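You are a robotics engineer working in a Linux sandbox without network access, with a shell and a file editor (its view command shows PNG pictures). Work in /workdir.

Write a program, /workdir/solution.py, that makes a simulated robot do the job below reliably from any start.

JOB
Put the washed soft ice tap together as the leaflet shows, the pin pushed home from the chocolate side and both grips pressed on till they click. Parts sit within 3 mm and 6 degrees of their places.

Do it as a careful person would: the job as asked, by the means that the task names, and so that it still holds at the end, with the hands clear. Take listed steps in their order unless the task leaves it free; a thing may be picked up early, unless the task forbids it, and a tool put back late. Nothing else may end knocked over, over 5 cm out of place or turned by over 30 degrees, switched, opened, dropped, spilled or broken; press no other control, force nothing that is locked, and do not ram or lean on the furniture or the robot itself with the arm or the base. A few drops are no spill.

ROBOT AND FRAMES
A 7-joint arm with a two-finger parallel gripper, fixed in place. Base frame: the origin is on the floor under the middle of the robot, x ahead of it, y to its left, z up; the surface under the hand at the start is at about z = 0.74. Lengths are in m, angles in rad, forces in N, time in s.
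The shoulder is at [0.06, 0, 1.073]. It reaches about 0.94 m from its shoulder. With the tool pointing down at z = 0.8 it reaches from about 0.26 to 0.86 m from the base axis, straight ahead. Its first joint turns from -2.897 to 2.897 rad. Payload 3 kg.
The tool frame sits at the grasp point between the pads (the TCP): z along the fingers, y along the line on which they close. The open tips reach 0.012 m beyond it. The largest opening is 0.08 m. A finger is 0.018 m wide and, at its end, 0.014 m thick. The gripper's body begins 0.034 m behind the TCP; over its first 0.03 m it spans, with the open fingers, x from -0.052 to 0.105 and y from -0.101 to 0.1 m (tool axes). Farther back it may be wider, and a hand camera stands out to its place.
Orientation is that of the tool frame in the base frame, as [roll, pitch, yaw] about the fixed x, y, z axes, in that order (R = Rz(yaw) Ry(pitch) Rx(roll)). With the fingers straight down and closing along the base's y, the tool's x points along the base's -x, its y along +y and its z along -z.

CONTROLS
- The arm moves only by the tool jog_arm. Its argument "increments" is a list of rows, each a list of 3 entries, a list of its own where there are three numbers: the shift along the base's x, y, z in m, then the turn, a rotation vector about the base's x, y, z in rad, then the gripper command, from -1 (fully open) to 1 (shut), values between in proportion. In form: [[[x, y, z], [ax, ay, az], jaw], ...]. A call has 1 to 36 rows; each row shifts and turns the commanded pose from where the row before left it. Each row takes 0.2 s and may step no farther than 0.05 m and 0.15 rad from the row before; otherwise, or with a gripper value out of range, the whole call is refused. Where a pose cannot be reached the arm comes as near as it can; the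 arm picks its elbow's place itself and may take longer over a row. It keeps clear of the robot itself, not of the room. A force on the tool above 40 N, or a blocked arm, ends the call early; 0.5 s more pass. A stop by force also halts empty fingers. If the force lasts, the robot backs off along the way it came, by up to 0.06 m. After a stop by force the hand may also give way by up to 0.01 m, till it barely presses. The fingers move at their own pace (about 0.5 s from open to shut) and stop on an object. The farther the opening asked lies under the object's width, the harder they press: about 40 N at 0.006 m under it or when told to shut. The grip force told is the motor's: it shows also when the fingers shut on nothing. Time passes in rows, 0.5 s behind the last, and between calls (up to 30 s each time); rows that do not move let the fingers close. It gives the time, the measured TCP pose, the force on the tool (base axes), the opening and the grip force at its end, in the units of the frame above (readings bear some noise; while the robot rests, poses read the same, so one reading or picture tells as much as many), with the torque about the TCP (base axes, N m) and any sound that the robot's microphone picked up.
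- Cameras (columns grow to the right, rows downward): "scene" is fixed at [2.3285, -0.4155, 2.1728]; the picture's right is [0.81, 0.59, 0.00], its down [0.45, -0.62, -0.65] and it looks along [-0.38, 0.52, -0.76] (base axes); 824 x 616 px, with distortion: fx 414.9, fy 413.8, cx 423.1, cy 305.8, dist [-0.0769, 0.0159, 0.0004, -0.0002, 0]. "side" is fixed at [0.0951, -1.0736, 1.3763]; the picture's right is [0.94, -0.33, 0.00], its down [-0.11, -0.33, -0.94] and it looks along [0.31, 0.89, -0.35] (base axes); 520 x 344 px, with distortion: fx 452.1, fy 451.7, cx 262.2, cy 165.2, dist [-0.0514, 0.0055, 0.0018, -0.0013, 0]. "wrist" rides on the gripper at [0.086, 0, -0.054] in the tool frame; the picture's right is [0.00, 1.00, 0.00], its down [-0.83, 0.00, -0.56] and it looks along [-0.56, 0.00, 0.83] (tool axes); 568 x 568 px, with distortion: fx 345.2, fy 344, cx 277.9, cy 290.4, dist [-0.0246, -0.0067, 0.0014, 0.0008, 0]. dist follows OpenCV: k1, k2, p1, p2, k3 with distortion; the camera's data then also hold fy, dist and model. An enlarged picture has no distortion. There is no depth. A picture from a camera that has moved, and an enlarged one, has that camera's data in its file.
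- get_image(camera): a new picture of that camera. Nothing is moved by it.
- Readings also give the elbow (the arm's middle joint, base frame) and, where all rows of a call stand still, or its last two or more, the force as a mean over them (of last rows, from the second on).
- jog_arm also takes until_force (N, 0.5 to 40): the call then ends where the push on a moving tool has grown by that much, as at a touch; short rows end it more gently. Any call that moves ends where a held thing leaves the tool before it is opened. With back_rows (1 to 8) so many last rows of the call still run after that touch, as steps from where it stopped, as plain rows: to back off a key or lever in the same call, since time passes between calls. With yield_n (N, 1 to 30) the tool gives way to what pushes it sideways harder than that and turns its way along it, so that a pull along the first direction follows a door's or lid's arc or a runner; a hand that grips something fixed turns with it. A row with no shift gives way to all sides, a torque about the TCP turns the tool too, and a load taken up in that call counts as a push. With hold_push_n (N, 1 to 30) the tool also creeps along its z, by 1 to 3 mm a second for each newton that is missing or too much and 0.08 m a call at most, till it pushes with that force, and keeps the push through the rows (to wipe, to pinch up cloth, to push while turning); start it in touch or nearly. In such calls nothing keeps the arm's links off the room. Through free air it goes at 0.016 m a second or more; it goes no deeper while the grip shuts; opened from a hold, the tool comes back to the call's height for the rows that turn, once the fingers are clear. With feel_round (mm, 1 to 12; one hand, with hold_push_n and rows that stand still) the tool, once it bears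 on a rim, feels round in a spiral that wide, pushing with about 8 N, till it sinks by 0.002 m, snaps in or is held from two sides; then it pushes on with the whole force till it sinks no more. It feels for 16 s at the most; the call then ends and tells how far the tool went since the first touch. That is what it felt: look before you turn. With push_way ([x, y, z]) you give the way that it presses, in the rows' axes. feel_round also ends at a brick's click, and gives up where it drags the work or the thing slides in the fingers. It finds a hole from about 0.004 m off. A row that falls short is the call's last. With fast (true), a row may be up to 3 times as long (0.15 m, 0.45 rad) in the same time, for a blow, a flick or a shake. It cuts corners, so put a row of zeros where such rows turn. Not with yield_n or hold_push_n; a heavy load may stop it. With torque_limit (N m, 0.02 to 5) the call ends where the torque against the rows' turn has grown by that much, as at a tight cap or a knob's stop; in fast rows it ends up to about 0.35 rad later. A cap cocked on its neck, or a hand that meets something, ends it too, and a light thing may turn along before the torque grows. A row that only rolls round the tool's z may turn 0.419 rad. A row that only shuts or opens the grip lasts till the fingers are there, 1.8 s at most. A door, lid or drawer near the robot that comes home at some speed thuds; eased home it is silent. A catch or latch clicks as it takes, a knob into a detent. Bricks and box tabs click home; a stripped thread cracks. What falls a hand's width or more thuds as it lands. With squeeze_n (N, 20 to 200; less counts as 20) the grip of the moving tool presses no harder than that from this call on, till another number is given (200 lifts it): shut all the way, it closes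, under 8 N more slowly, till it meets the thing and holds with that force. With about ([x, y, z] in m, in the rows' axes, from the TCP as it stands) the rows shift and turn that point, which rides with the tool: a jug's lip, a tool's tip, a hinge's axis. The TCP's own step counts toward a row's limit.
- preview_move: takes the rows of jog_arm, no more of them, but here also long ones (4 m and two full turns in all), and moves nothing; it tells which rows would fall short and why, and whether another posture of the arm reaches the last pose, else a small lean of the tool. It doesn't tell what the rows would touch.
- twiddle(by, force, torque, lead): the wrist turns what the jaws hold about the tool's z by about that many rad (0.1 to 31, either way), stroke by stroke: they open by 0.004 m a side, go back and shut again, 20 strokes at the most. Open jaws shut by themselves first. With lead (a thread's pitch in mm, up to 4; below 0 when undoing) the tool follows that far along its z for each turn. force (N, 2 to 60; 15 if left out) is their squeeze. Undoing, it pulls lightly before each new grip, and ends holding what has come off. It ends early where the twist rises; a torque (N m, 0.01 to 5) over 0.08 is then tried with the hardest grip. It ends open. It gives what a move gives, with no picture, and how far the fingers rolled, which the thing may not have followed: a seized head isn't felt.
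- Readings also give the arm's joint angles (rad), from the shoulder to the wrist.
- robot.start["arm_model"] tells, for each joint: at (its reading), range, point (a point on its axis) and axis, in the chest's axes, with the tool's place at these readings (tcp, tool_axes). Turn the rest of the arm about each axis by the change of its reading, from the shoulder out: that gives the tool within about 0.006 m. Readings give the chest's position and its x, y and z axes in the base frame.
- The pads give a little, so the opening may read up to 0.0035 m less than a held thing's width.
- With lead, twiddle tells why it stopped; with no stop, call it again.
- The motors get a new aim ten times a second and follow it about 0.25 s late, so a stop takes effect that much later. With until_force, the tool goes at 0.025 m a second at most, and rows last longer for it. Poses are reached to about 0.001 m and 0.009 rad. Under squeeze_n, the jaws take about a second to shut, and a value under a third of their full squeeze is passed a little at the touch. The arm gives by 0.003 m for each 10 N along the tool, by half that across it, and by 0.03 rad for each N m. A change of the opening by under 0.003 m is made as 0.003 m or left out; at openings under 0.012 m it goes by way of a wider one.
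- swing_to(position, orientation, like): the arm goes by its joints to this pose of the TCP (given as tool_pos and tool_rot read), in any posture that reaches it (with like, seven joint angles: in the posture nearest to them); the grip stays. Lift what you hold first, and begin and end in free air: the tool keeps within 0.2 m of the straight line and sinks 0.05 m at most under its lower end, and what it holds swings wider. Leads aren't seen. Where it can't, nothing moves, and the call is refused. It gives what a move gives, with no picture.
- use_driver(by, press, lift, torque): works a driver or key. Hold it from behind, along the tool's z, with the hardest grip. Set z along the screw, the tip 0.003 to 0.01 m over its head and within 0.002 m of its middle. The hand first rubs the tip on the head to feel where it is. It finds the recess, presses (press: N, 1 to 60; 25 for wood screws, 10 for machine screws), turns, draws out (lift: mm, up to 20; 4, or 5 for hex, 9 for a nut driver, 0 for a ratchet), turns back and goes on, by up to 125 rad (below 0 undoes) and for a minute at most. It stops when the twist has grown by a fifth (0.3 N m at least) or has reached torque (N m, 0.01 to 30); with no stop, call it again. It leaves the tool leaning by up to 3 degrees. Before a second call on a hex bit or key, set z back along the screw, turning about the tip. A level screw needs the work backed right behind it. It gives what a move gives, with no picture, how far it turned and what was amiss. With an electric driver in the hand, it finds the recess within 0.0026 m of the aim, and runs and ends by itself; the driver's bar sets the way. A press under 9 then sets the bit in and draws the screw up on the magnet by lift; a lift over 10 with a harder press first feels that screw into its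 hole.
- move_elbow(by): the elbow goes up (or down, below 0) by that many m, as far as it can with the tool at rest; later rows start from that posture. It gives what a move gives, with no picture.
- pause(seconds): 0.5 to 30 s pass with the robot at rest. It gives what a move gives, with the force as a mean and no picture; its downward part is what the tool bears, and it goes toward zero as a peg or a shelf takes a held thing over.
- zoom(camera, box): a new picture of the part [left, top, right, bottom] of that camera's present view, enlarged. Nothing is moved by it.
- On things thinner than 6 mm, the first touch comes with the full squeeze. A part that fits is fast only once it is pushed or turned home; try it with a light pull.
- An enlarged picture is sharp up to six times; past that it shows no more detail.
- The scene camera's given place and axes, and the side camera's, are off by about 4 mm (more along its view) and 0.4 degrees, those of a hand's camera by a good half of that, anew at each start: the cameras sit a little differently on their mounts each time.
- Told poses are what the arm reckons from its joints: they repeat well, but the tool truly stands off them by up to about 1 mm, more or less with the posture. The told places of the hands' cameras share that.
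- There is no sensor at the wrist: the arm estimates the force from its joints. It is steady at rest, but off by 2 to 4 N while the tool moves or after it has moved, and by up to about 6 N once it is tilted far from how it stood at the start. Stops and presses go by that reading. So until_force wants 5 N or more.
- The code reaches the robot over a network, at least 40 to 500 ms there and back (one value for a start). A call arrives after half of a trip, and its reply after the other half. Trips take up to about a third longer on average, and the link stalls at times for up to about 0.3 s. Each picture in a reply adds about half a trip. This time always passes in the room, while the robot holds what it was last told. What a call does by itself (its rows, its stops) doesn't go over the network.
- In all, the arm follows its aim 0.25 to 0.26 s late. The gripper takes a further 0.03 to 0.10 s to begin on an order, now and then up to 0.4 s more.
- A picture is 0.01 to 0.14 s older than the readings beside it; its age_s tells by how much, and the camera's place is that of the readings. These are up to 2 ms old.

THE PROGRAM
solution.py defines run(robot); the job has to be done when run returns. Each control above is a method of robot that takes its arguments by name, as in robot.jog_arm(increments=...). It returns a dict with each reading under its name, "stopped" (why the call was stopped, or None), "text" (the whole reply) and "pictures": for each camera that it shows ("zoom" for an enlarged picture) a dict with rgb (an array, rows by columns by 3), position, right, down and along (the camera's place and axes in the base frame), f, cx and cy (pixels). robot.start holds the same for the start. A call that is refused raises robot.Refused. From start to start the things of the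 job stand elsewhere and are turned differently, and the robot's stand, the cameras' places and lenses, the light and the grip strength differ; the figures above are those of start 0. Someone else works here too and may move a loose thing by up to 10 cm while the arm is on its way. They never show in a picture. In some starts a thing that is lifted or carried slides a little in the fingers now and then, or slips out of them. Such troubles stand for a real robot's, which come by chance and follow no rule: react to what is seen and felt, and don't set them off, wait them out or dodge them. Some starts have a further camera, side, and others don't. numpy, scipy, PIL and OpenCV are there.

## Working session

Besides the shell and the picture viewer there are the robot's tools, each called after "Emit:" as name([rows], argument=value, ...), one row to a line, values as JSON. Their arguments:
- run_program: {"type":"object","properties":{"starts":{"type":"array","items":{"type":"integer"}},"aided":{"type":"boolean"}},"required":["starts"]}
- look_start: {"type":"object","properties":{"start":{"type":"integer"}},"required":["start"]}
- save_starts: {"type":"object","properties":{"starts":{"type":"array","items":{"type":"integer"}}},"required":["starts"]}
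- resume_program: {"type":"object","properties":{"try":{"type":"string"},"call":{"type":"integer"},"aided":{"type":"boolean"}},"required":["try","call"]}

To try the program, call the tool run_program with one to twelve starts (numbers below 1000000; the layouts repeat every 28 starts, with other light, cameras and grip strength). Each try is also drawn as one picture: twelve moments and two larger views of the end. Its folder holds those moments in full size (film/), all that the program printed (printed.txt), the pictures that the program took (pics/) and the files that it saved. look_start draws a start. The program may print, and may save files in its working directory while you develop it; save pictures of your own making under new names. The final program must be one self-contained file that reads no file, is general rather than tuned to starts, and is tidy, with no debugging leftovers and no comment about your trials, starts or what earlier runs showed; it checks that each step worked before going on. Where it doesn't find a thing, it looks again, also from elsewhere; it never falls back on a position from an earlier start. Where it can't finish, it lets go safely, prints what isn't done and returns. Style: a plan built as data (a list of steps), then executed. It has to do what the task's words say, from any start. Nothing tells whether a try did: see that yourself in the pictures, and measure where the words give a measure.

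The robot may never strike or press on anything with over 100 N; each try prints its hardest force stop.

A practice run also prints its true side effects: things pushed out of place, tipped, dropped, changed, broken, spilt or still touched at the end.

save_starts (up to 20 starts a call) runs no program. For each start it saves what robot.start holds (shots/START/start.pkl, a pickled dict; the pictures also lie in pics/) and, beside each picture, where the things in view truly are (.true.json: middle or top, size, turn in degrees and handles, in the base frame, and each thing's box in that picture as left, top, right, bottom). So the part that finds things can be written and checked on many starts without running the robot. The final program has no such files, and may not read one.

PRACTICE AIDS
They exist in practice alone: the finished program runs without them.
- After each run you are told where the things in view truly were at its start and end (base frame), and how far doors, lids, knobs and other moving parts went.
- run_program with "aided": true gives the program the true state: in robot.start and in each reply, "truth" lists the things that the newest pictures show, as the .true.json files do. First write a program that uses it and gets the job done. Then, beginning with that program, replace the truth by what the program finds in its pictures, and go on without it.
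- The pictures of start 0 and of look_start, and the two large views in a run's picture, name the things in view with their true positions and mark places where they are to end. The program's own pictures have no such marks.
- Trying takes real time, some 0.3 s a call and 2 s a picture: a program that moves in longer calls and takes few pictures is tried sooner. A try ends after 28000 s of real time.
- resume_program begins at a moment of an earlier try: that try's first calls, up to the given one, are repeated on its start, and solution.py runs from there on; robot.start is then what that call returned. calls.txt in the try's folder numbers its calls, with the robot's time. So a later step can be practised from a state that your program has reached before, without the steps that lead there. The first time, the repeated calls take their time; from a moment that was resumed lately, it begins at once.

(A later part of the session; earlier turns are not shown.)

```bash
cd /workdir && sed -n 1011,1460p solution.py
```

```text
        self.pairs, self.heard = [], ""
        self.match_camera(self.lens.told)

    def read(self, reading):
        self.reading = reading
        self.tool = pose(Rotation.from_euler("xyz", reading["tool_rot"]).as_matrix(), reading["tool_pos"])

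    def match_camera(self, told):
        """From all pictures so far: the camera's mount on the tool, and the standing bias of its told pose."""
        self.pairs.append((self.tool, told))
        first = inverse(self.pairs[0][0]) @ self.pairs[0][1]
        rows = [np.hstack([tool[:3, :3], np.eye(3)]) for tool, _ in self.pairs] + [0.25 * np.eye(6)[3:]]
        misfits = [difference(camera, tool @ first).reshape(2, 3).T for tool, camera in self.pairs] + [np.zeros((3, 2))]
        solution = np.linalg.lstsq(np.vstack(rows), np.vstack(misfits), rcond=None)[0]
        self.mount, self.bias = nudge(first, solution[:3].T.ravel()), solution[3:].T.ravel()
        self.tool = nudge(told, -self.bias) @ inverse(self.mount)

    @property
    def joints(self):
        return np.array(self.reading["joint angles"])

    @property
    def width(self):
        return self.reading["grip_width"]

    @property
    def upward_force(self):
        return self.reading["force"][2]

    @property
    def empty(self):
        """Whether the jaws have shut on nothing."""
        return self.width < 2.5 * MM

    @property
    def stopped(self):
        """Why the last move ended early, if it did."""
        return self.reading["stopped"] or next((key for key in self.reading if key.startswith("out of reach")), None)

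    def ask(self, control, **arguments):
        try:
            return control(**arguments)
        except self.robot.Refused as refusal:
            raise Trouble(f"the robot refused: {refusal}") from refusal

    def rows(self, steps, **options):
        """Send steps to the arm, which takes them to a tenth of a millimetre; tell whether it made them all."""
        jaw = float(np.clip(1 - 2 * self.asked / WIDEST, -1, 1))
        steps = np.diff(np.cumsum(steps, 0).round(4), axis=0, prepend=0).round(4)
        increments = [[step[:3].tolist(), step[3:].tolist(), jaw] for step in steps]
        for done in range(0, len(steps), 36):
            self.read(self.ask(self.robot.jog_arm, increments=increments[done:done + 36], **options))
            self.heard += self.reading.get("heard") or ""
            if self.stopped:
                return False
        return True

    def jaws(self, opening):
        self.asked = min(opening, WIDEST)
        self.rows(np.zeros((1, 6)))

    def jog(self, target, pace=12 * MM, **options):
        """Go straight to the target at so many m a row; tell whether nothing stopped the move."""
        whole = difference(target, self.aim)
        if self.rows(cut_up(whole, pace), **options):
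            self.aim = target
            return True
        if "row's line" in self.stopped:
            share = (self.tool[:3, 3] - self.aim[:3, 3]) @ whole[:3] / max(whole[:3] @ whole[:3], 1e-12)
            self.aim = nudge(self.aim, share * whole)
        else:
            self.aim = self.tool
        return False

    def swing(self, target, joints):
        """Go to a pose by the joints; where the arm finds no way of its own, lead it along that path by rows."""
        try:
            self.read(self.ask(self.robot.swing_to, position=target[:3, 3].tolist(), like=joints.tolist(),
                               orientation=Rotation.from_matrix(target[:3, :3]).as_euler("xyz").tolist()))
        except Trouble:
            count = int(np.abs(joints - self.joints).sum() / 0.08) + 2
            tools = [self.aim, *self.kinematics.forward(np.linspace(self.joints, joints, count)[1:-1])[0], target]
            steps = [cut_up(difference(after, before), 40 * MM) for before, after in zip(tools, tools[1:])]
            self.rows(np.vstack(steps), until_force=15)
        self.aim = self.tool if self.stopped else target
        if self.stopped:
            raise Trouble(f"a move ended early: {self.stopped}")

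    def picture(self, around=None):
        """The hand camera's picture; if points are given, enlarged to a square that holds them."""
        if around is None:
            picture = self.ask(self.robot.get_image, camera="wrist")["pictures"]["wrist"]
        else:
            self.lens.pose = self.tool @ self.mount
            pixels, size = self.lens.project(around), self.lens.size.min()
            side = int(np.clip(np.ptp(pixels, axis=0).max(), size / 6, size))
            corner = ((pixels.min(0) + pixels.max(0) - side) / 2).clip(0, self.lens.size - side).astype(int)
            box = [*corner.tolist(), *(corner + side).tolist()]
            picture = self.ask(self.robot.zoom, camera="wrist", box=box)["pictures"]["zoom"]
        self.match_camera(frame(picture["along"], picture["down"], picture["position"]))
        return picture


# ---------------------------------------------------------------- keeping clear of things

FINGER = [Solid(piece, PLAIN) for piece in finger_pieces(1, 0)]
PALM = [Solid(piece, PLAIN) for piece in (
    [(x * half, y * 102, z) for z, half in ((-34, 19), (-60, 25), (-100, 33)) for x in (-1, 1) for y in (-1, 1)],
    box((-53, 0), (-17, 17), (-80, -44)),
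    box((0, 111), (-17, 17), (-110, -45)),
    lathe([(55, -100), (90, -125), (90, -175)], 10))]
SIGHT = 40 * MM


def hand_corners(opening):
    finger = np.vstack([solid.corners for solid in FINGER]) + Y * opening / 2
    return np.vstack([finger, finger * (1, -1, 1), *(solid.corners for solid in PALM)])


def hand_distance(points, opening, fingers=True):
    """How near the nearest of these points, given in the tool's frame, comes to the hand."""
    if not len(points):
        return SIGHT
    folded = np.column_stack([points[:, 0], np.abs(points[:, 1]) - opening / 2, points[:, 2]])
    return min([solid.distance(points).min() for solid in PALM]
               + [solid.distance(folded).min() for solid in FINGER if fingers])


def in_box(columns, corners, border):
    """Which points, given as columns, lie in the box round the corners or so near to it."""
    return np.all((columns > corners.min(0)[:, None] - border) & (columns < corners.max(0)[:, None] + border), 0)


class Obstacles:
    """The table and some things on it, for telling how far the robot would keep from them, up to SIGHT."""

    def __init__(self, table, things):
        self.table, self.things = table, list(things)
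        self.cloud = np.vstack([np.zeros((1, 3)), *(apply(at, shape.cloud) for shape, at in self.things)])
        self.tree = cKDTree(self.cloud)

    def point_gaps(self, points):
        gaps = np.minimum(points[:, 2] - self.table, SIGHT)
        for shape, at in self.things:
            local = at[:3, :3].T @ (points - at[:3, 3]).T
            near = in_box(local, shape.corners, SIGHT) & (gaps > 0)
            if near.any():
                gaps[near] = np.minimum(gaps[near], shape.distance(local[:, near].T))
        return gaps

    def hand_gaps(self, tools, opening, load=None):
        """For each tool pose the gap round the hand and round its load, a cloud in the tool's frame."""
        corners = hand_corners(opening)
        points = apply_each(tools, corners if load is None else np.vstack([corners, load]))
        gaps = self.point_gaps(points.reshape(-1, 3)).reshape(len(tools), -1).min(1)
        cloud = self.cloud.T[:, in_box(self.cloud.T, points.reshape(-1, 3), SIGHT)]
        for k in np.flatnonzero(gaps > 0):
            local = tools[k, :3, :3].T @ (cloud - tools[k, :3, 3:])
            gaps[k] = min(gaps[k], hand_distance(local[:, in_box(local, corners, SIGHT / 2)].T, opening))
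        return gaps

    def link_gaps(self, points, axes):
        """For each posture, given by its joints' places and axes, the gap round the forearm and the wrist."""
        elbow, wrist, flange, side = points[:, 3], points[:, 5], points[:, 6], 70 * MM * axes[:, 5]
        over_flange = flange + axes[:, 6] * np.sum((wrist - flange) * axes[:, 6], 1, keepdims=True)
        balls = np.stack([elbow, (2 * elbow + wrist) / 3, (elbow + 2 * wrist) / 3 + side, wrist + side, wrist,
                          over_flange, flange], 1)
        gaps = np.minimum(self.tree.query(balls, distance_upper_bound=0.15)[0], balls[..., 2] - self.table)
        return np.minimum((gaps - np.array([100, 95, 72, 70, 70, 78, 80]) * MM).min(1), SIGHT)


def find_route(kinematics, obstacles, joints, goal, goal_joints, opening, load=None):
    """Poses and postures to swing through, clear of everything and no higher than need be, or None."""
    def gaps(postures):
        tools, points, axes = kinematics.forward(postures)
        return tools, np.minimum(obstacles.hand_gaps(tools, opening, load), obstacles.link_gaps(points, axes))

    def passable(first, last):
        count = int(np.abs(last - first) @ (0.8, 0.8, 0.6, 0.6, 0.3, 0.35, 0.15) / (12 * MM)) + 3
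        share = np.linspace(0, 1, count)
        tools, room = gaps(first + share[:, None] * (last - first))
        places = tools[:, :3, 3]
        travelled = np.linalg.norm(np.diff(apply_each(tools, hand_corners(opening)), axis=0), axis=2).max(1)
        travelled = np.r_[0, np.cumsum(travelled)]
        ends = np.minimum(room, 0.7 * room)[[0, -1]] - MM
        needed = np.minimum(ends[0] + 0.07 * travelled, ends[1] + 0.07 * (travelled[-1] - travelled))
        stray = np.linalg.norm(places - places[0] - share[:, None] * (places[-1] - places[0]), axis=1).max()
        sag = min(places[0, 2], places[-1, 2]) - places[:, 2].min()
        return np.all(room >= np.minimum(needed, 18 * MM)) and stray < 0.15 and sag < 0.035

    def raised(tool, posture):
        inward = unit((kinematics.shoulder - tool[:3, 3]) * (1, 1, 0))
        return [(shift(up * Z + back * inward) @ tool, posture)
                for up, back in ((0.04, 0), (0.09, 0), (0.08, 0.06), (0.16, 0.04), (0.16, 0.16), (0.26, 0.2))]

    start = kinematics.forward(joints)[0][0]
    if passable(joints, goal_joints):
        return [(goal, goal_joints)]
    stops = raised(start, joints) + raised(goal, goal_joints)
    for share, up, reach in itertools.product((0.5, 0.25, 0.75), (0.17, 0.26, 0.38), (0.56, 0.45)):
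        posture = joints + share * (goal_joints - joints)
        tool = kinematics.forward(posture)[0][0]
        place = kinematics.shoulder * (1, 1, 0) + reach * heading(posture[0]) + (obstacles.table + up) * Z
        stops.append((pose(tool[:3, :3], place), posture))
    postures, reached = kinematics.solve(*zip(*stops), settle=0.3)
    usable = reached & (kinematics.margin(postures) > 0.05) & (gaps(postures)[1] > 10 * MM)
    nodes = [(start, joints), *((stop[0], posture) for stop, posture, ok in zip(stops, postures, usable) if ok),
             (goal, goal_joints)]
    queue, visited = [(0.0, [0])], set()
    while queue:
        queue.sort()
        cost, path = queue.pop(0)
        here = path[-1]
        if here in visited or (here and not passable(nodes[path[-2]][1], nodes[here][1])):
            continue
        if here == len(nodes) - 1:
            return [nodes[k] for k in path[1:]]
        visited.add(here)
        queue += [(cost + 0.05 + np.linalg.norm(node[0][:3, 3] - nodes[here][0][:3, 3]), [*path, k])
                  for k, node in enumerate(nodes) if k not in visited]
    return None


# ---------------------------------------------------------------- what stands where


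def placed(things):
    return [(thing.kind.shape, thing.at) for thing in things]


def find_standing(views, kind, level, known, guesses):
    """The pose of a big thing that stands on the table, be it one of the guesses, and how well its edges agree."""
    shape, maps = kind.shape, [evidence(view, known) for view in views]
    places = [place for view, colours in zip(views, maps)
              for place, area, _ in blobs(view, colours[kind.colour], level + shape.middle[2] / 2, 12 * MM)[:3]
              if area > 0.12 * shape.mean_outline and 0.4 < np.linalg.norm(place[:2]) < 1.15]
    steps = 0.35 * shape.radius * np.array([-1, 0, 1])
    seeds = [shift((place[0] + x, place[1] + y, level)) @ spin(Z, yaw)
             for place, x, y, yaw in itertools.product(places, steps, steps, range(0, 360, 20))]
    if kind is LEAFLET:
        seeds = [seed for seed in seeds if angle(seed[:3, 1], seed[:3, 3] * (1, 1, 0)) < 1.0]
    poses = []
    if seeds:
        poses, scores = colour_search(views, maps, shape, seeds, 4)
        poses = poses[scores > max(0.6 * scores[0], 0.08)]
    if kind.colour == BLUE and len(poses):
        poses = np.array([at @ spin(Z, yaw) for at in poses for yaw in range(0, 360, 90)])
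        poses = poses[distinct(shape, poses, -np.arange(len(poses), dtype=float), 8)]
    poses = [at for at in [*poses, *guesses] if any(view.contains(view.project(at[:3, 3]), -60) for view in views)]
    return best_fit(views, shape, poses, (12, 9, 6, 4, 2.5), ON_THE_TABLE, blockers=known)


@dataclass(eq=False)
class Hold:
    """A part between the fingers: its pose in the tool's frame, the opening that it gave, and whether it sits true."""
    kind: Kind
    at: np.ndarray
    width: float
    sure: bool


class Scene:
    """What is known of the things on the table, and the moves that go by it."""

    def __init__(self, arm):
        self.arm, self.kinematics = arm, arm.kinematics
        self.things, self.seated, self.forgotten, self.overview, self.free_places = [], {}, [], [], []
        self.table, self.correction = 0.74, np.eye(4)
        self.held, self.wary, self.rounds, self.surveys = None, True, 0, 0
        self.tint = USUAL_TINT

    def the(self, kind):
        return next((thing for thing in self.things if thing.kind is kind), None)

    @property
    def tap(self):
        """The block and what is seated in it."""
        return [self.the(BLOCK), *self.seated.values()]

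    def others(self, *things):
        return placed(thing for thing in self.things if thing not in things)

    def loose(self, kind):
        return [thing for thing in self.things if thing.kind is kind and thing not in self.seated.values()]

    def on_block(self, place):
        return place[2] > self.table + (DECK - 8) * MM

    def missing(self):
        kinds = list(PARTS)
        for thing in [*self.things, self.held]:
            if thing and thing.kind in kinds:
                kinds.remove(thing.kind)
        return kinds

    def note(self, kind, at):
        """Note where a big thing stands; what is seated in the block goes with it."""
        thing = self.the(kind)
        if thing is None:
            self.things.append(Thing(kind, at))
            return
        if kind is BLOCK:
            for part in self.seated.values():
                part.at = at @ inverse(thing.at) @ part.at
        thing.at = at

    def note_seated(self, step, at):
        self.seated[step] = Thing(step.kind, at)
        self.things.append(self.seated[step])

    def forget(self, thing):
        self.things.remove(thing)
        self.seated = {step: part for step, part in self.seated.items() if part is not thing}

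    def obstacles(self, *but):
        """While a part's place is in doubt, the tallest part is taken to stand all over the table and the deck."""
        if not self.wary:
            return Obstacles(self.table, self.others(*but))
        block = self.the(BLOCK)
        return Obstacles(self.table + TALLEST * MM, self.others(*but) + ([(OVER_THE_DECK, block.at)] if block else []))

    @property
    def load(self):
        return None if self.held is None else apply(self.held.at, self.held.kind.shape.cloud[::6])

    def route(self, goal, joints):
        return find_route(self.kinematics, self.obstacles(), self.arm.joints, goal, joints, self.arm.width, self.load)

    def follow(self, route):
        for tool, posture in route:
            self.arm.swing(tool, posture)

    def travel(self, goal, joints):
        """Swing to a pose on a route that is clear of everything known."""
        route = self.route(goal, joints)
        if route is None:
            raise Trouble("no clear way for the arm")
        self.follow(route)

    def view(self, middle=None, radius=0.0, of_load=False):
        """A picture from where the hand is, enlarged round a place if one is given."""
        rim = None if middle is None else middle + radius * np.vstack([np.eye(3), -np.eye(3)]) @ self.camera[:3, :3].T
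        view = View(self.arm.picture(rim), self.tint)
        self.align([view])
        view.blockers = [(fingers_shape(round(self.arm.width, 3)), self.arm.tool)]
        if self.held and not of_load:
            view.blockers.append((self.held.kind.shape, self.arm.tool @ self.held.at))
        return view

    def align(self, views):
        """Give the views the camera's true pose, as well as it is known."""
        for view in views:
            view.pose = nudge(view.told, -self.arm.bias) @ self.correction

    @property
    def camera(self):
        return self.arm.tool @ self.arm.mount

    def aimed_at(self, target, distance, bearing, tilt):
        """The tool pose whose camera looks at the target along this bearing, so far off the vertical."""
        along = heading(bearing) * np.sin(tilt) - Z * np.cos(tilt)
        down = heading(bearing) * np.cos(tilt) + Z * np.sin(tilt)
        return frame(along, down, target - distance * along) @ inverse(self.arm.mount)

    def look(self, target, radius, distance, earlier=(), along=None, subject=()):
        """Take a picture of a place from a free line of sight that differs from earlier ones, or lies along a way."""
        choices = list(itertools.product((1, 1.3), np.radians(np.arange(0, 360, 22.5)), np.radians((15, 30, 42, 54))))
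        tools = np.array([self.aimed_at(target, far * distance, bearing, tilt) for far, bearing, tilt in choices])
        eyes = (tools @ self.arm.mount)[:, :3, 3]
        postures, margins = self.kinematics.postures(tools)
        merits = 2 * np.minimum(margins, 0.3) - 0.12 * np.abs(postures - self.arm.joints).sum(1)
        merits -= [2 * (far - 1) + abs(tilt - 0.6) for far, _, tilt in choices]
        if earlier:
            merits += 3 * np.min([np.minimum(angle(eyes - target, view.eye - target), 1.0) for view in earlier], 0)
        if along is not None:
            merits -= 3 * angle(target - eyes, along)
        obstacles, others = self.obstacles(), self.others(*subject)
        usable = (margins > 0.08) & (tools[:, 2, 3] > self.table + 0.08)
        usable &= obstacles.hand_gaps(tools, self.arm.width, self.load) > 20 * MM
        usable &= obstacles.link_gaps(*self.kinematics.forward(postures)[1:]) > 15 * MM
        probes = target + 0.3 * radius * np.vstack([X, -X, Y, -Y, Z / 2, 0 * Z])
        for k in np.flatnonzero(usable):
            merits[k] -= sum(4 * shape.hides(at, eyes[k], probes).mean() for shape, at in others
                             if np.linalg.norm(at[:3, 3] - target) < shape.radius + distance)
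        for k in sorted(np.flatnonzero(usable), key=lambda k: -merits[k])[:3]:
            with suppress(Trouble):
                self.travel(tools[k], postures[k])
                return self.view(target, radius)
        raise Trouble("no place to look from")

    def look_over(self, bearing):
        """Add a picture from high up, at this bearing, to the overview; tell whether the arm could get there."""
        for reach, tilt in ((0.65, 17), (0.6, 20), (0.55, 25)):
            target = self.kinematics.shoulder * (1, 1, 0) + reach * heading(bearing) + self.table * Z
            tool = self.aimed_at(target, 0.48, bearing, np.radians(tilt))
            postures, margins = self.kinematics.postures([tool])
            if margins[0] > 0.05:
                with suppress(Trouble):
                    self.travel(tool, postures[0])
                    self.overview.append(self.view())
                    return True
        return False

    def bearing(self, place):
        way = np.asarray(place) - self.kinematics.shoulder
        return np.arctan2(way[..., 1], way[..., 0])

    def first_bearing(self):
        """Where the blue boards show in the first pictures; failing that, where the hand is."""
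        places = []
        for picture in self.arm.robot.start["pictures"].values():
            view = View(picture)
            places += [place for place, area, _ in blobs(view, view.colours[BLUE] - 0.5, self.table, 20 * MM)
                       if 0.004 < area < 0.04 and 0.4 < np.linalg.norm(place[:2]) < 0.95]
        bearings = self.bearing(places or [self.arm.tool[:3, 3]])
        return (bearings.min() + bearings.max()) / 2

    def take_tint(self):
        """Note the table's hues, as the overview shows them round the blue boards."""
        hues = []
        for view in self.overview:
            warm, rich, light = view.hues
            boards = cv2.dilate(cv2.erode(view.colours[BLUE], np.ones((15, 15))), np.ones((121, 121))) > 0.9
            hues.append(np.dstack([warm, rich])[boards & (warm + rich > 0.25) & (light > -0.15)])
        if sum(map(len, hues)) > 3000:
            self.tint = np.median(np.vstack(hues), 0) - (0.01, 0.02)
            for view in self.overview:
                view.tint = self.tint
                del view.colours

    def find_fixture(self, *kinds):
        """Place, by the overview, that one of these big things whose edges agree best; tell its kind, if any."""
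        known = placed(thing for thing in self.things if thing.kind not in kinds)
        guesses = [thing.at for thing in self.things if thing.kind in kinds]
        found = [(*find_standing(self.overview, kind, self.table, known, guesses), kind) for kind in kinds]
        at, quality, kind = max(found, key=lambda result: result[1])
        if quality < 0.3:
            return None
        self.things = [thing for thing in self.things if thing.kind is kind or thing.kind not in kinds]
        self.note(kind, at)
        return kind

    def find_block(self):
        """Find the block and the leaflet, which are alike in colour; tell whether the block shows well."""
        for kind in (BLOCK, LEAFLET, BLOCK, LEAFLET):
            self.find_fixture(kind)
        block = self.the(BLOCK)
        return block and agreement(self.overview, BLOCK.shape, block.at, 1.5, self.others(block)) > 0.42

    def survey(self):
```

```bash
cd /workdir && sed -n 1461,1900p solution.py
```

```text
        """Look the table over till the block is found, and then to both sides of it."""
        first = self.bearing(self.the(BLOCK).middle) if self.free_places else self.first_bearing()
        self.overview, self.wary = [], True
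        self.surveys += 1
        if not self.held:
            self.arm.jaws(14 * MM)
        for offset in (0, 0.45, -0.45, 0.9, -0.9, 1.35, -1.35):
            self.look_over(first + offset + (0.1, 0, -0.1)[self.surveys % 3])
            self.take_tint()
            if self.overview and self.find_block():
                break
        if not (self.overview and self.the(BLOCK)):
            raise Trouble("the tap block is nowhere to be seen")
        middle = self.bearing(self.the(BLOCK).middle)
        for bearing in middle + np.array([0, 0.42, -0.42]):
            if np.abs(self.bearing([view.eye for view in self.overview]) - bearing).min() > 0.2:
                self.look_over(bearing)
        if abs(self.bearing(self.arm.tool[:3, 3]) - middle) > 0.7:
            self.look_over(middle)
        self.take_tint()
        self.find_block()

    def measure_block(self):
        """Look at the block from all round, which also shows how the camera truly sits on the hand."""
        block, views = self.the(BLOCK), []
        for _ in range(5):
            views.append(self.look(apply(block.at, (0, 0, 0.085)), 0.085, 0.24, views, subject=[block]))
            views[-1].blockers += placed(self.seated.values())
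        self.correction = np.eye(4)
        self.align(views)
        result = calibrate(views, BLOCK.shape, block.at)
        if result is None:
            raise Trouble("the tap block doesn't look as it should")
        self.note(BLOCK, result[0])
        self.correction = result[1]
        self.table = block.at[2, 3]
        self.align(self.overview)
        self.find_fixture(LEAFLET)
        self.find_fixture(VALVE_BOARD if self.find_fixture(LEVER_BOARD, VALVE_BOARD) is LEVER_BOARD else LEVER_BOARD)

    def check_block(self, view=None):
        """Correct the block's pose by this picture or a new one, if that shows enough of it."""
        block = self.the(BLOCK)
        view = view or self.view(apply(block.at, 85 * MM * Z), 90 * MM)
        points = BLOCK.shape.lines(block.at, view.eye, [*view.blockers, *self.others(block)])[0]
        if np.sum(view.contains(view.project(points), 10)) < 100:
            return
        starts = [block.at @ shift((x * MM, y * MM, 0)) @ spin(Z, yaw)
                  for yaw in (0, -4, 4) for x, y in ((0, 0), (5, 0), (-5, 0), (0, 5), (0, -5))]
        at, quality = best_fit([view], BLOCK.shape, starts, (4, 3, 2, 1.2, 0.7, 0.4),
                               spring((2, 2, 0.4), (0.1, 0.1, 1)), blockers=self.others(block), enough=0.7)
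        if quality < 0.55:
            raise Trouble("the tap block is no longer where it was")
        self.note(BLOCK, at)

    def examine(self, kind, place, guesses=()):
        """Look at a place, on the table or on top of the block, from two sides; note and return the part there."""
        floors, reach = (BLOCK_TOPS, 34 * MM) if self.on_block(place) else ([0], 22 * MM)
        places = np.vstack([grid(np.r_[place[:2], self.table + floor * MM], reach, 3 * MM) for floor in floors])
        views, place = [], places.mean(0) + 0.03 * Z
        known = placed(thing for thing in self.things if thing.kind.colour != BLUE)
        for needed in (0.45, 0.58):
            views.append(self.look(place, kind.shape.radius + reach + 8 * MM, 0.22, views))
            at, quality = recognise(views, kind, places, known, False, ())
            if quality < 0.75 and (quality > 0.3 or guesses):
                other, better = recognise(views, kind, places, known, True, guesses)
                if better > quality + 0.1:
                    at, quality = other, better - 0.08
            if quality < needed:
                return None
            kind = lever_flavour(views, at, known) if kind in LEVERS else kind
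            if quality - 0.5 * max(0.5 - colour_share(views, kind.shape, at, known), 0) < needed:
                return None
            guesses = [shift(far * MM * unit(place - views[0].eye)) @ at for far in (0, -4, 4, -8, 8, -12, 12)]
        part = Thing(kind, at)
        if kind not in self.missing() or self.taken(part.middle) or overlaps(kind.shape, at, known):
            return None
        self.things.append(part)
        return part

    def taken(self, place):
        """Whether a part that is already known fills this place."""
        return any(np.linalg.norm(thing.middle - place) < 14 * MM
                   or thing.kind.shape.distance(apply(inverse(thing.at), [place]))[0] < -4 * MM
                   for thing in self.things if thing.kind in PARTS)

    def look_about(self):
        """A new overview from nearer by: pictures of the table all round the block, each time from elsewhere."""
        middle, self.overview = self.the(BLOCK).at[:3, 3], []
        self.rounds += 1
        radius = (0.14, 0.22, 0.32)[self.rounds % 3]
        for bearing in self.bearing(middle) + 0.4 * self.rounds + np.radians([0, 60, 120, 180, 240, 300]):
            with suppress(Trouble):
                self.overview.append(self.look(middle + radius * heading(bearing), 0.4, 0.38))

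    def follow_up(self, leads):
        """Examine these places, given with a kind and guesses at the pose, while such a part is missing."""
        for kind, place, guesses in leads:
            if kind in self.missing() and not self.taken(place):
                with suppress(Trouble):
                    self.examine(kind, place, guesses)

    def find_parts(self):
        """Search for missing parts where the overview seems to show them."""
        places = grid(self.the(BLOCK).at[:3, 3], 0.55, 4 * MM)
        reach = np.linalg.norm((places - self.kinematics.shoulder)[:, :2], axis=1)
        known = placed(thing for thing in self.things if thing.kind.colour != BLUE)
        if self.missing():
            found = suggestions(self.overview, self.missing(), places[(reach > 0.25) & (reach < 0.97)], known)
            self.follow_up((kind, place, []) for _, kind, place in found)

    def search_farther(self):
        """Search for parts that are still missing: on top of the block, and all round it from nearer by."""
        for sides in ((-1, 1), (0,)):
            tops = apply(self.the(BLOCK).at, MM * np.array([(side * BORE_X, 0, DECK) for side in sides]))
            self.follow_up((kind, top, []) for kind in dict.fromkeys(self.missing()) for top in tops)
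            if self.missing():
                self.look_about()
                self.find_parts()
        self.wary = False

    def take_stock(self):
        """Find the big things anew, and the loose parts: first where they last lay."""
        self.forgotten += [part for kind in dict.fromkeys(PARTS) for part in self.loose(kind)]
        self.things = [thing for thing in self.things if thing not in self.forgotten]
        self.survey()
        self.measure_block()
        self.free_places = self.find_free_places()
        self.follow_up((part.kind, part.middle, [part.at]) for part in self.forgotten)
        self.forgotten = []
        self.find_parts()

    def find_free_places(self):
        """Places near the robot, rated by the bare table that the overview shows round them."""
        places, foot = [], self.kinematics.shoulder * (1, 1, 0) + self.table * Z
        for reach, offset in itertools.product((0.41, 0.45, 0.49, 0.53), np.linspace(-0.8, 0.8, 11)):
            outward, shares = heading(self.bearing(self.the(BLOCK).middle) + offset), [0]
            patch = grid(foot + (reach - 0.035) * outward, 0.1, 0.01)
            for view in self.overview:
                pixels = view.project(patch)
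                shares.append(np.mean(sample(view.colours[WOOD], pixels[None])[0] * view.contains(pixels)))
            places.append((foot + reach * outward, 2.5 * max(shares) - 0.3 * abs(offset) - abs(reach - 0.47)))
        return places

    def free_place(self, *but):
        """The best place to set a part down."""
        tree = self.obstacles(*but).tree
        return max(self.free_places, key=lambda row: row[1] + 10 * min(tree.query(row[0])[0], 0.14))[0]


# ---------------------------------------------------------------- choosing grasps

TIP = 11.5 * MM
SEEN_AHEAD = 80 * MM  # the hand's camera sees no farther along the tool's x
STANDOFF, RETREAT, LIFT = 65 * MM, 45 * MM, 45 * MM
SPINS = np.array([spin(Z, degrees) for degrees in range(0, 360, 10)])


@dataclass(frozen=True, eq=False)
class Grasp:
    """The tool's pose in a part's frame, the part's width there, and the price of this hold."""
    tool: np.ndarray
    width: float
    cost: float


@dataclass(frozen=True, eq=False)
class Reach:
    """A pose for the tool, the free pose from which it gets there, the posture in that one, and their price.

    Where the jaws come askew, they turn the part as they shut. A part under a ledge is drawn out, not lifted.
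    """
    tool: np.ndarray
    entry: np.ndarray
    joints: np.ndarray
    opening: float
    cost: float
    askew: bool = False
    drawn: bool = False


LEVER_HOLDS = (((0, 0, 48), Z, (X, -X), 14, 4, 0), ((0, 0, 36), Z, (X, -X), 14, 4, 0.4),
               ((0, 0, 0), Z, (X, -X), 18, 4, 0.8), ((0, 0, 47), Z, (Y, -Y), 12, 5, 0.3),
               ((0, 0, 27), Z, (Y, -Y), 12, 5, 0.6), ((0, 25, -5.4), Y, (Z, -Z), 10.8, 5, 0.8))
HOLDS = {  # place, the part's length there, lines for the jaws, width, half the height of a flat face (mm), price
    VALVE: [((0, 0, height), Z, (Y,), 24, 0, cost) for height, cost in ((72.5, 0), (36, 0.5), (14, 0.8))],
    VANILLA: LEVER_HOLDS,
    CHOCOLATE: LEVER_HOLDS,
    PIN: [((0, 0, height), Z, (Y,), width, 0, cost)
          for height, width, cost in ((-12, 18, 0), (-16, 18, 0.3), (18, 6, 0.8), (38, 6, 0.8), (58, 6, 1))],
    GRIP: [((0, 0, 17), Z, (Y,), 24.5, 0, 0), ((0, 0, 12), Z, (Y,), 24.5, 0, 0.3),
           ((0, 0, 13.8), X, (Z, -Z), 27.6, 3, 1)]}
LUG_HOLDS = np.array([shift(np.array([0, PIVOT_Y, PIVOT_Z]) * MM) @ spin(X, roll) @ frame(-Z, line, (0, 0, 0))
                      @ spin(Y, pitch) @ shift((bite * MM - TIP) * Z) for roll, line, pitch, bite in
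                      itertools.product(range(-20, 21, 5), (Y, -Y), range(-30, 31, 10), (3, 5, 7))])
BRACKET_HOLDS = np.array([frame(-Z, line, np.array([0, back, 80]) * MM) @ spin(Y, pitch) for line, back, pitch in
                          itertools.product((X, -X), (47, 48.5, 50, 51.5), range(-60, 61, 10))])
BLOCK_HOLDS = ((22 * MM, LUG_HOLDS), (71.6 * MM, BRACKET_HOLDS))
SKEWS = (0, 18, 35, 55)


def backed(tools, distance):
    return tools @ shift(-distance * Z)


@lru_cache(maxsize=None)
def grasps(kind):
    """All ways to hold a part, best first: pitched about the jaws' line, with the tips more or less past its axis."""
    found = []
    for place, length, lines, width, flat, cost in HOLDS[kind]:
        for line, pitch, bite in itertools.product(lines, range(0, 360, 15), (9.5, 7, 4.5, 2, -0.5)):
            tool = frame(length, line, np.array(place) * MM) @ spin(Y, pitch) @ shift((bite * MM - TIP) * Z)
            shallow = max(9.5 - bite - flat - 3 * abs(np.sin(np.radians(2 * pitch))), 0)
            cloud = apply(inverse(tool), kind.shape.cloud)
            if shallow < 8 and hand_distance(cloud, width * MM) > -0.7 * MM and hand_distance(cloud, 0, False) > 4 * MM:
                unseen = cloud[:, 0].max() > SEEN_AHEAD
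                found.append(Grasp(tool, width * MM, cost + 0.03 * shallow ** 2 + 0.03 * (9.5 - bite) + 2.5 * unseen))
    return sorted(found, key=lambda grasp: grasp.cost)


def spun(kind, at):
    """The poses in which a part looks the same."""
    return at @ SPINS if kind.turned else at[None]


def lean_cost(tools):
    """The price of leaning the tool; it may not point upward."""
    lean = np.arccos(np.clip(-tools[..., 2, 2], -1, 1))
    return np.where(lean < 1.6, 0.4 * lean ** 2 + 0.2 * lean ** 4, np.inf)


def best_reach(kinematics, obstacles, stages, limit=np.inf, prices=0.0):
    """The cheapest of some straight runs of the tool that is clear and within reach, or None.

    Each stage gives the jaws' opening, one pose of each run and a load: first where it works, then where it begins.
    """
    tools = np.stack([poses for _, poses, _ in stages])
    costs, room = lean_cost(tools[0]) + prices, np.full(tools.shape[1], SIGHT)
    alive = np.flatnonzero((costs < limit) & np.all([kinematics.within_reach(poses) for poses in tools], 0))
    for (opening, _, load), poses in zip(stages, tools):
        if len(alive):
            room[alive] = np.minimum(room[alive], obstacles.hand_gaps(poses[alive], opening, load))
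            alive = alive[(room[alive] > 1.2 * MM) & (costs[alive] + room_cost(room[alive]) < limit)]
    if not len(alive):
        return None
    costs = costs[alive] + room_cost(room[alive])
    working, margins = kinematics.postures(tools[0, alive])
    alive, costs, working = alive[margins > 0.08], costs[margins > 0.08], working[margins > 0.08]
    if not len(alive):
        return None
    joints, reached = kinematics.solve(tools[:, alive].reshape(-1, 4, 4), np.tile(working, (len(tools), 1)), rounds=12)
    usable = reached & (obstacles.link_gaps(*kinematics.forward(joints)[1:]) > 0)
    margins = np.where(usable, kinematics.margin(joints), -1).reshape(len(tools), -1).min(0)
    costs = np.where(margins > 0.08, costs + 12 * np.maximum(0.4 - margins, 0) ** 2 + working[:, 2] ** 4, np.inf)
    k = costs.argmin()
    if costs[k] >= limit:
        return None
    return Reach(tools[0, alive[k]], tools[1, alive[k]], joints[len(alive) + k], stages[0][0], costs[k])


def room_cost(room):
    return 0.02 * np.maximum(7 - room / MM, 0) ** 2


def askew(tools, degrees):
    """Those poses that point down, with the jaws' line levelled, and turned about the vertical by up to this angle."""
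    level = [nudge(tool, np.r_[0, 0, 0, tool[2, 1] * np.cross(Z, tool[:3, 1])]) for tool in tools
             if tool[2, 2] < -0.25 and abs(tool[2, 1]) < 0.5]
    return np.array([nudge(tool, np.r_[0, 0, 0, side * np.radians(degrees) * Z]) for tool in level
                     for side in (1, 0, -1)]).reshape(-1, 4, 4)


def reach_to_take(kinematics, obstacles, thing, grasp, limit, end=None, skew=0):
    """Grasp a part and lift it; or bring it straight to the given end and draw the opened hand back."""
    tools = spun(thing.kind, thing.at) @ grasp.tool
    cloud, span = apply(inverse(grasp.tool), thing.kind.shape.cloud[::4]), grasp.width
    points, prices = apply(thing.at, thing.kind.shape.cloud[::2]), 0
    if skew:
        tools = askew(tools, skew)
        if not len(tools):
            return None
        span = span / np.cos(np.radians(skew)) + 18 * MM * np.tan(np.radians(skew))
        turned_into = -obstacles.point_gaps(apply_each(tools, cloud).reshape(-1, 3)).reshape(len(tools), -1).min(1)
    for slack, drawn, price in [(8 * MM, False, 0), (4 * MM, False, 0.5)] + [(4 * MM, True, 1.5)] * (skew > 0):
        opening = min(span + 2 * slack, WIDEST)
        if skew:
            fits = [hand_distance(apply(inverse(tool), points), opening) > MM for tool in tools]
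            prices = np.where(fits, np.clip(turned_into / MM - 2, 0, 4), np.inf)
        stages = [(opening, tools, None), (opening, backed(tools, STANDOFF), None),
                  (opening, backed(tools, STANDOFF / 3), None), (grasp.width, tools, None)]
        if drawn:
            stages += [(grasp.width, backed(tools, share * STANDOFF), cloud) for share in (0.5, 1)]
        elif end is None:
            stages += [(grasp.width, shift(share * LIFT * Z) @ tools, cloud) for share in (0.6, 1)]
        else:
            ends = spun(thing.kind, end) @ grasp.tool
            stages += [(grasp.width, ends, None), (opening, ends, None), (opening, backed(ends, RETREAT), None)]
        reach = best_reach(kinematics, obstacles, stages, limit - price, prices)
        if reach:
            return replace(reach, cost=reach.cost + price, askew=skew > 0, drawn=drawn)
    return None


def reach_to_put(kinematics, obstacles, ends, run, grasp, limit=np.inf):
    """Bring a held part by this straight run to one of the poses, and draw the opened hand back."""
    tools, opening = ends @ grasp.tool, grasp.width + 8 * MM
    stages = [(opening, tools, None), *((grasp.width, shift(-share * run) @ tools, None) for share in (1, 0.6, 0.3)),
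              (opening, backed(tools, RETREAT / 2), None), (opening, backed(tools, RETREAT), None)]
    return best_reach(kinematics, obstacles, stages, limit)


def plan_move(kinematics, obstacles, thing, holds, ends, run, limit=np.inf, skew=0):
    """The cheapest grasp with which a part can be taken and brought to one of the poses, with both reaches; or None."""
    starts, best = spun(thing.kind, thing.at), None
    bounds = [(lean_cost(starts @ grasp.tool).min(), lean_cost(ends @ grasp.tool).min()) for grasp in holds]
    for grasp, (taking, putting) in sorted(zip(holds, bounds), key=lambda pair: pair[0].cost + sum(pair[1])):
        if grasp.cost + taking + putting >= limit - 0.2:
            break
        take = reach_to_take(kinematics, obstacles, thing, grasp, limit - grasp.cost - putting, skew=skew)
        put = take and reach_to_put(kinematics, obstacles, ends, run, grasp, limit - grasp.cost - take.cost)
        if put:
            best, limit = (grasp, take, put), grasp.cost + take.cost + put.cost
    return best


# ---------------------------------------------------------------- the plan


@dataclass(frozen=True, eq=False)
class Nearing:
    """The block is drawn toward the robot by this distance and turned by up to this angle, if the work needs it."""
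    words: str
    distance: float
    degrees: float
    needs: tuple = ()


@dataclass(frozen=True, eq=False)
class Step:
    """A part and its seat, in the block's frame.

    The part comes along the way from so far off (lead), and meets the seat at depth from home. It is pushed with
    force at most, up to over past home; where it catches, it is tried so far aside (play). It may be let go of on the
    way, where it stands short of home by a rest. The steps that it needs are checked again before it.
    """
    words: str
    kind: Kind
    home: np.ndarray
    way: np.ndarray
    lead: float
    depth: float
    force: float
    over: float
    play: float
    rests: tuple = (0.0,)
    clearance: float = 0.0
    clicks: bool = False
    needs: tuple = ()


def valve_step(words, side):
    return Step(words, VALVE, shift(np.array([side * BORE_X, BORE_Y, BORE_FLOOR]) * MM), -Z,
                lead=80 * MM, depth=50 * MM, force=10, over=3 * MM, play=1.5 * MM)


def lever_step(words, kind, side):
    return Step(words, kind, shift(np.array([side * BORE_X, PIVOT_Y, PIVOT_Z]) * MM), Y,
                lead=68 * MM, depth=54 * MM, force=8, over=0.3 * MM, play=0.9 * MM, clearance=1.5 * MM)


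def pin_step(words, needs):
    return Step(words, PIN, frame(-X, Z, np.array([BLOCK_HALF, PIVOT_Y, PIVOT_Z]) * MM), -X,
                lead=122 * MM, depth=109 * MM, force=8, over=3 * MM, play=2 * MM,
                rests=(0.0, 30 * MM, 55 * MM, 75 * MM), needs=needs)


def grip_step(words, side):
    return Step(words, GRIP, shift(np.array([side * BORE_X, PIVOT_Y, PIVOT_Z + STEM_TOP - 0.7]) * MM), -Z,
                lead=35 * MM, depth=10 * MM, force=32, over=9 * MM, play=1.5 * MM, clicks=True)


LEVER_STEPS = (
    lever_step("slide the vanilla lever onto its valve", VANILLA, -1),
    lever_step("slide the chocolate lever onto its valve", CHOCOLATE, 1),
)
FITTINGS = [
    valve_step("drop a valve into the vanilla bore", -1),
    valve_step("drop a valve into the chocolate bore", 1),
    *LEVER_STEPS,
    pin_step("push the pin home from the chocolate side", needs=LEVER_STEPS),
    grip_step("press a grip onto the vanilla lever", -1),
    grip_step("press a grip onto the chocolate lever", 1),
]
LAST_LOOK = [step for step in FITTINGS[:-1] if step.kind in (PIN, GRIP)]
PLAN = [Nearing("bring the block within reach", 40 * MM, 22), *FITTINGS, *LAST_LOOK]


# ---------------------------------------------------------------- doing the steps


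@dataclass(frozen=True, eq=False)
class Goal:
    """Poses to bring a part to by a straight run, at a price: in its seat, so far short of home, or on the table."""
    ends: np.ndarray
    run: np.ndarray
    price: float
    short: float = None


LEVER_LAYS = (([np.eye(4)], 3), ([spin(Y, 10), spin(Y, -10)], 3.5), ([spin(Y, 92), spin(Y, -92), spin(X, 94)], 6))
LAYS = {  # attitudes in which a part may be set down, with their price
    VALVE: (([spin(X, 90)], 3),),
    VANILLA: LEVER_LAYS,
    CHOCOLATE: LEVER_LAYS,
    PIN: (([spin(X, 92)], 3),),
    GRIP: (([np.eye(4)], 3), ([spin(X, 88)], 3.5), ([spin(X, 103)], 4), ([spin(X, 180)], 7))}
HANGING = 7.5  # N: more than a part weighs, with the error of the reading
RELIEF = 4 * MM  # takes so much weight off the block that it doesn't tip when pushed
OVERRUN = 5 * MM  # a part that goes so far past home has missed its seat
SLIDES = [shift((x * MM, 0, z * MM)) @ spin(Y, pitch) for pitch in (0, -8, 8, -18, 18, -32, 32)
          for x, z in ((0, 0), (0, 5), (5, 0), (-5, 0), (0, -5), (0, 10), (7, 7), (-7, 7), (0, 18))]
ASIDES = np.array([(0, 0), (1, 0), (-1, 0), (0, 1), (0, -1), (2, 0), (-2, 0), (0, 2), (0, -2)])


def is_square(kind, tool):
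    """Whether this hold is true enough for the seat: a lever's flanks have to lie on the pads."""
    return kind.turned or float(abs(tool[0, 1])) > 0.9


def seat_goals(step, block):
    """The goals in a step's seat, for this pose of the block."""
    home, way = block @ step.home, block[:3, :3] @ step.way
    return [Goal(spun(step.kind, shift(step.clearance * Z - short * way) @ home), (step.lead - short) * way,
                 (short > 0) + short / 0.06, short) for short in step.rests]


class Fitter:
    """Carries out the steps of the plan, by what it sees and feels."""

    def __init__(self, robot):
```

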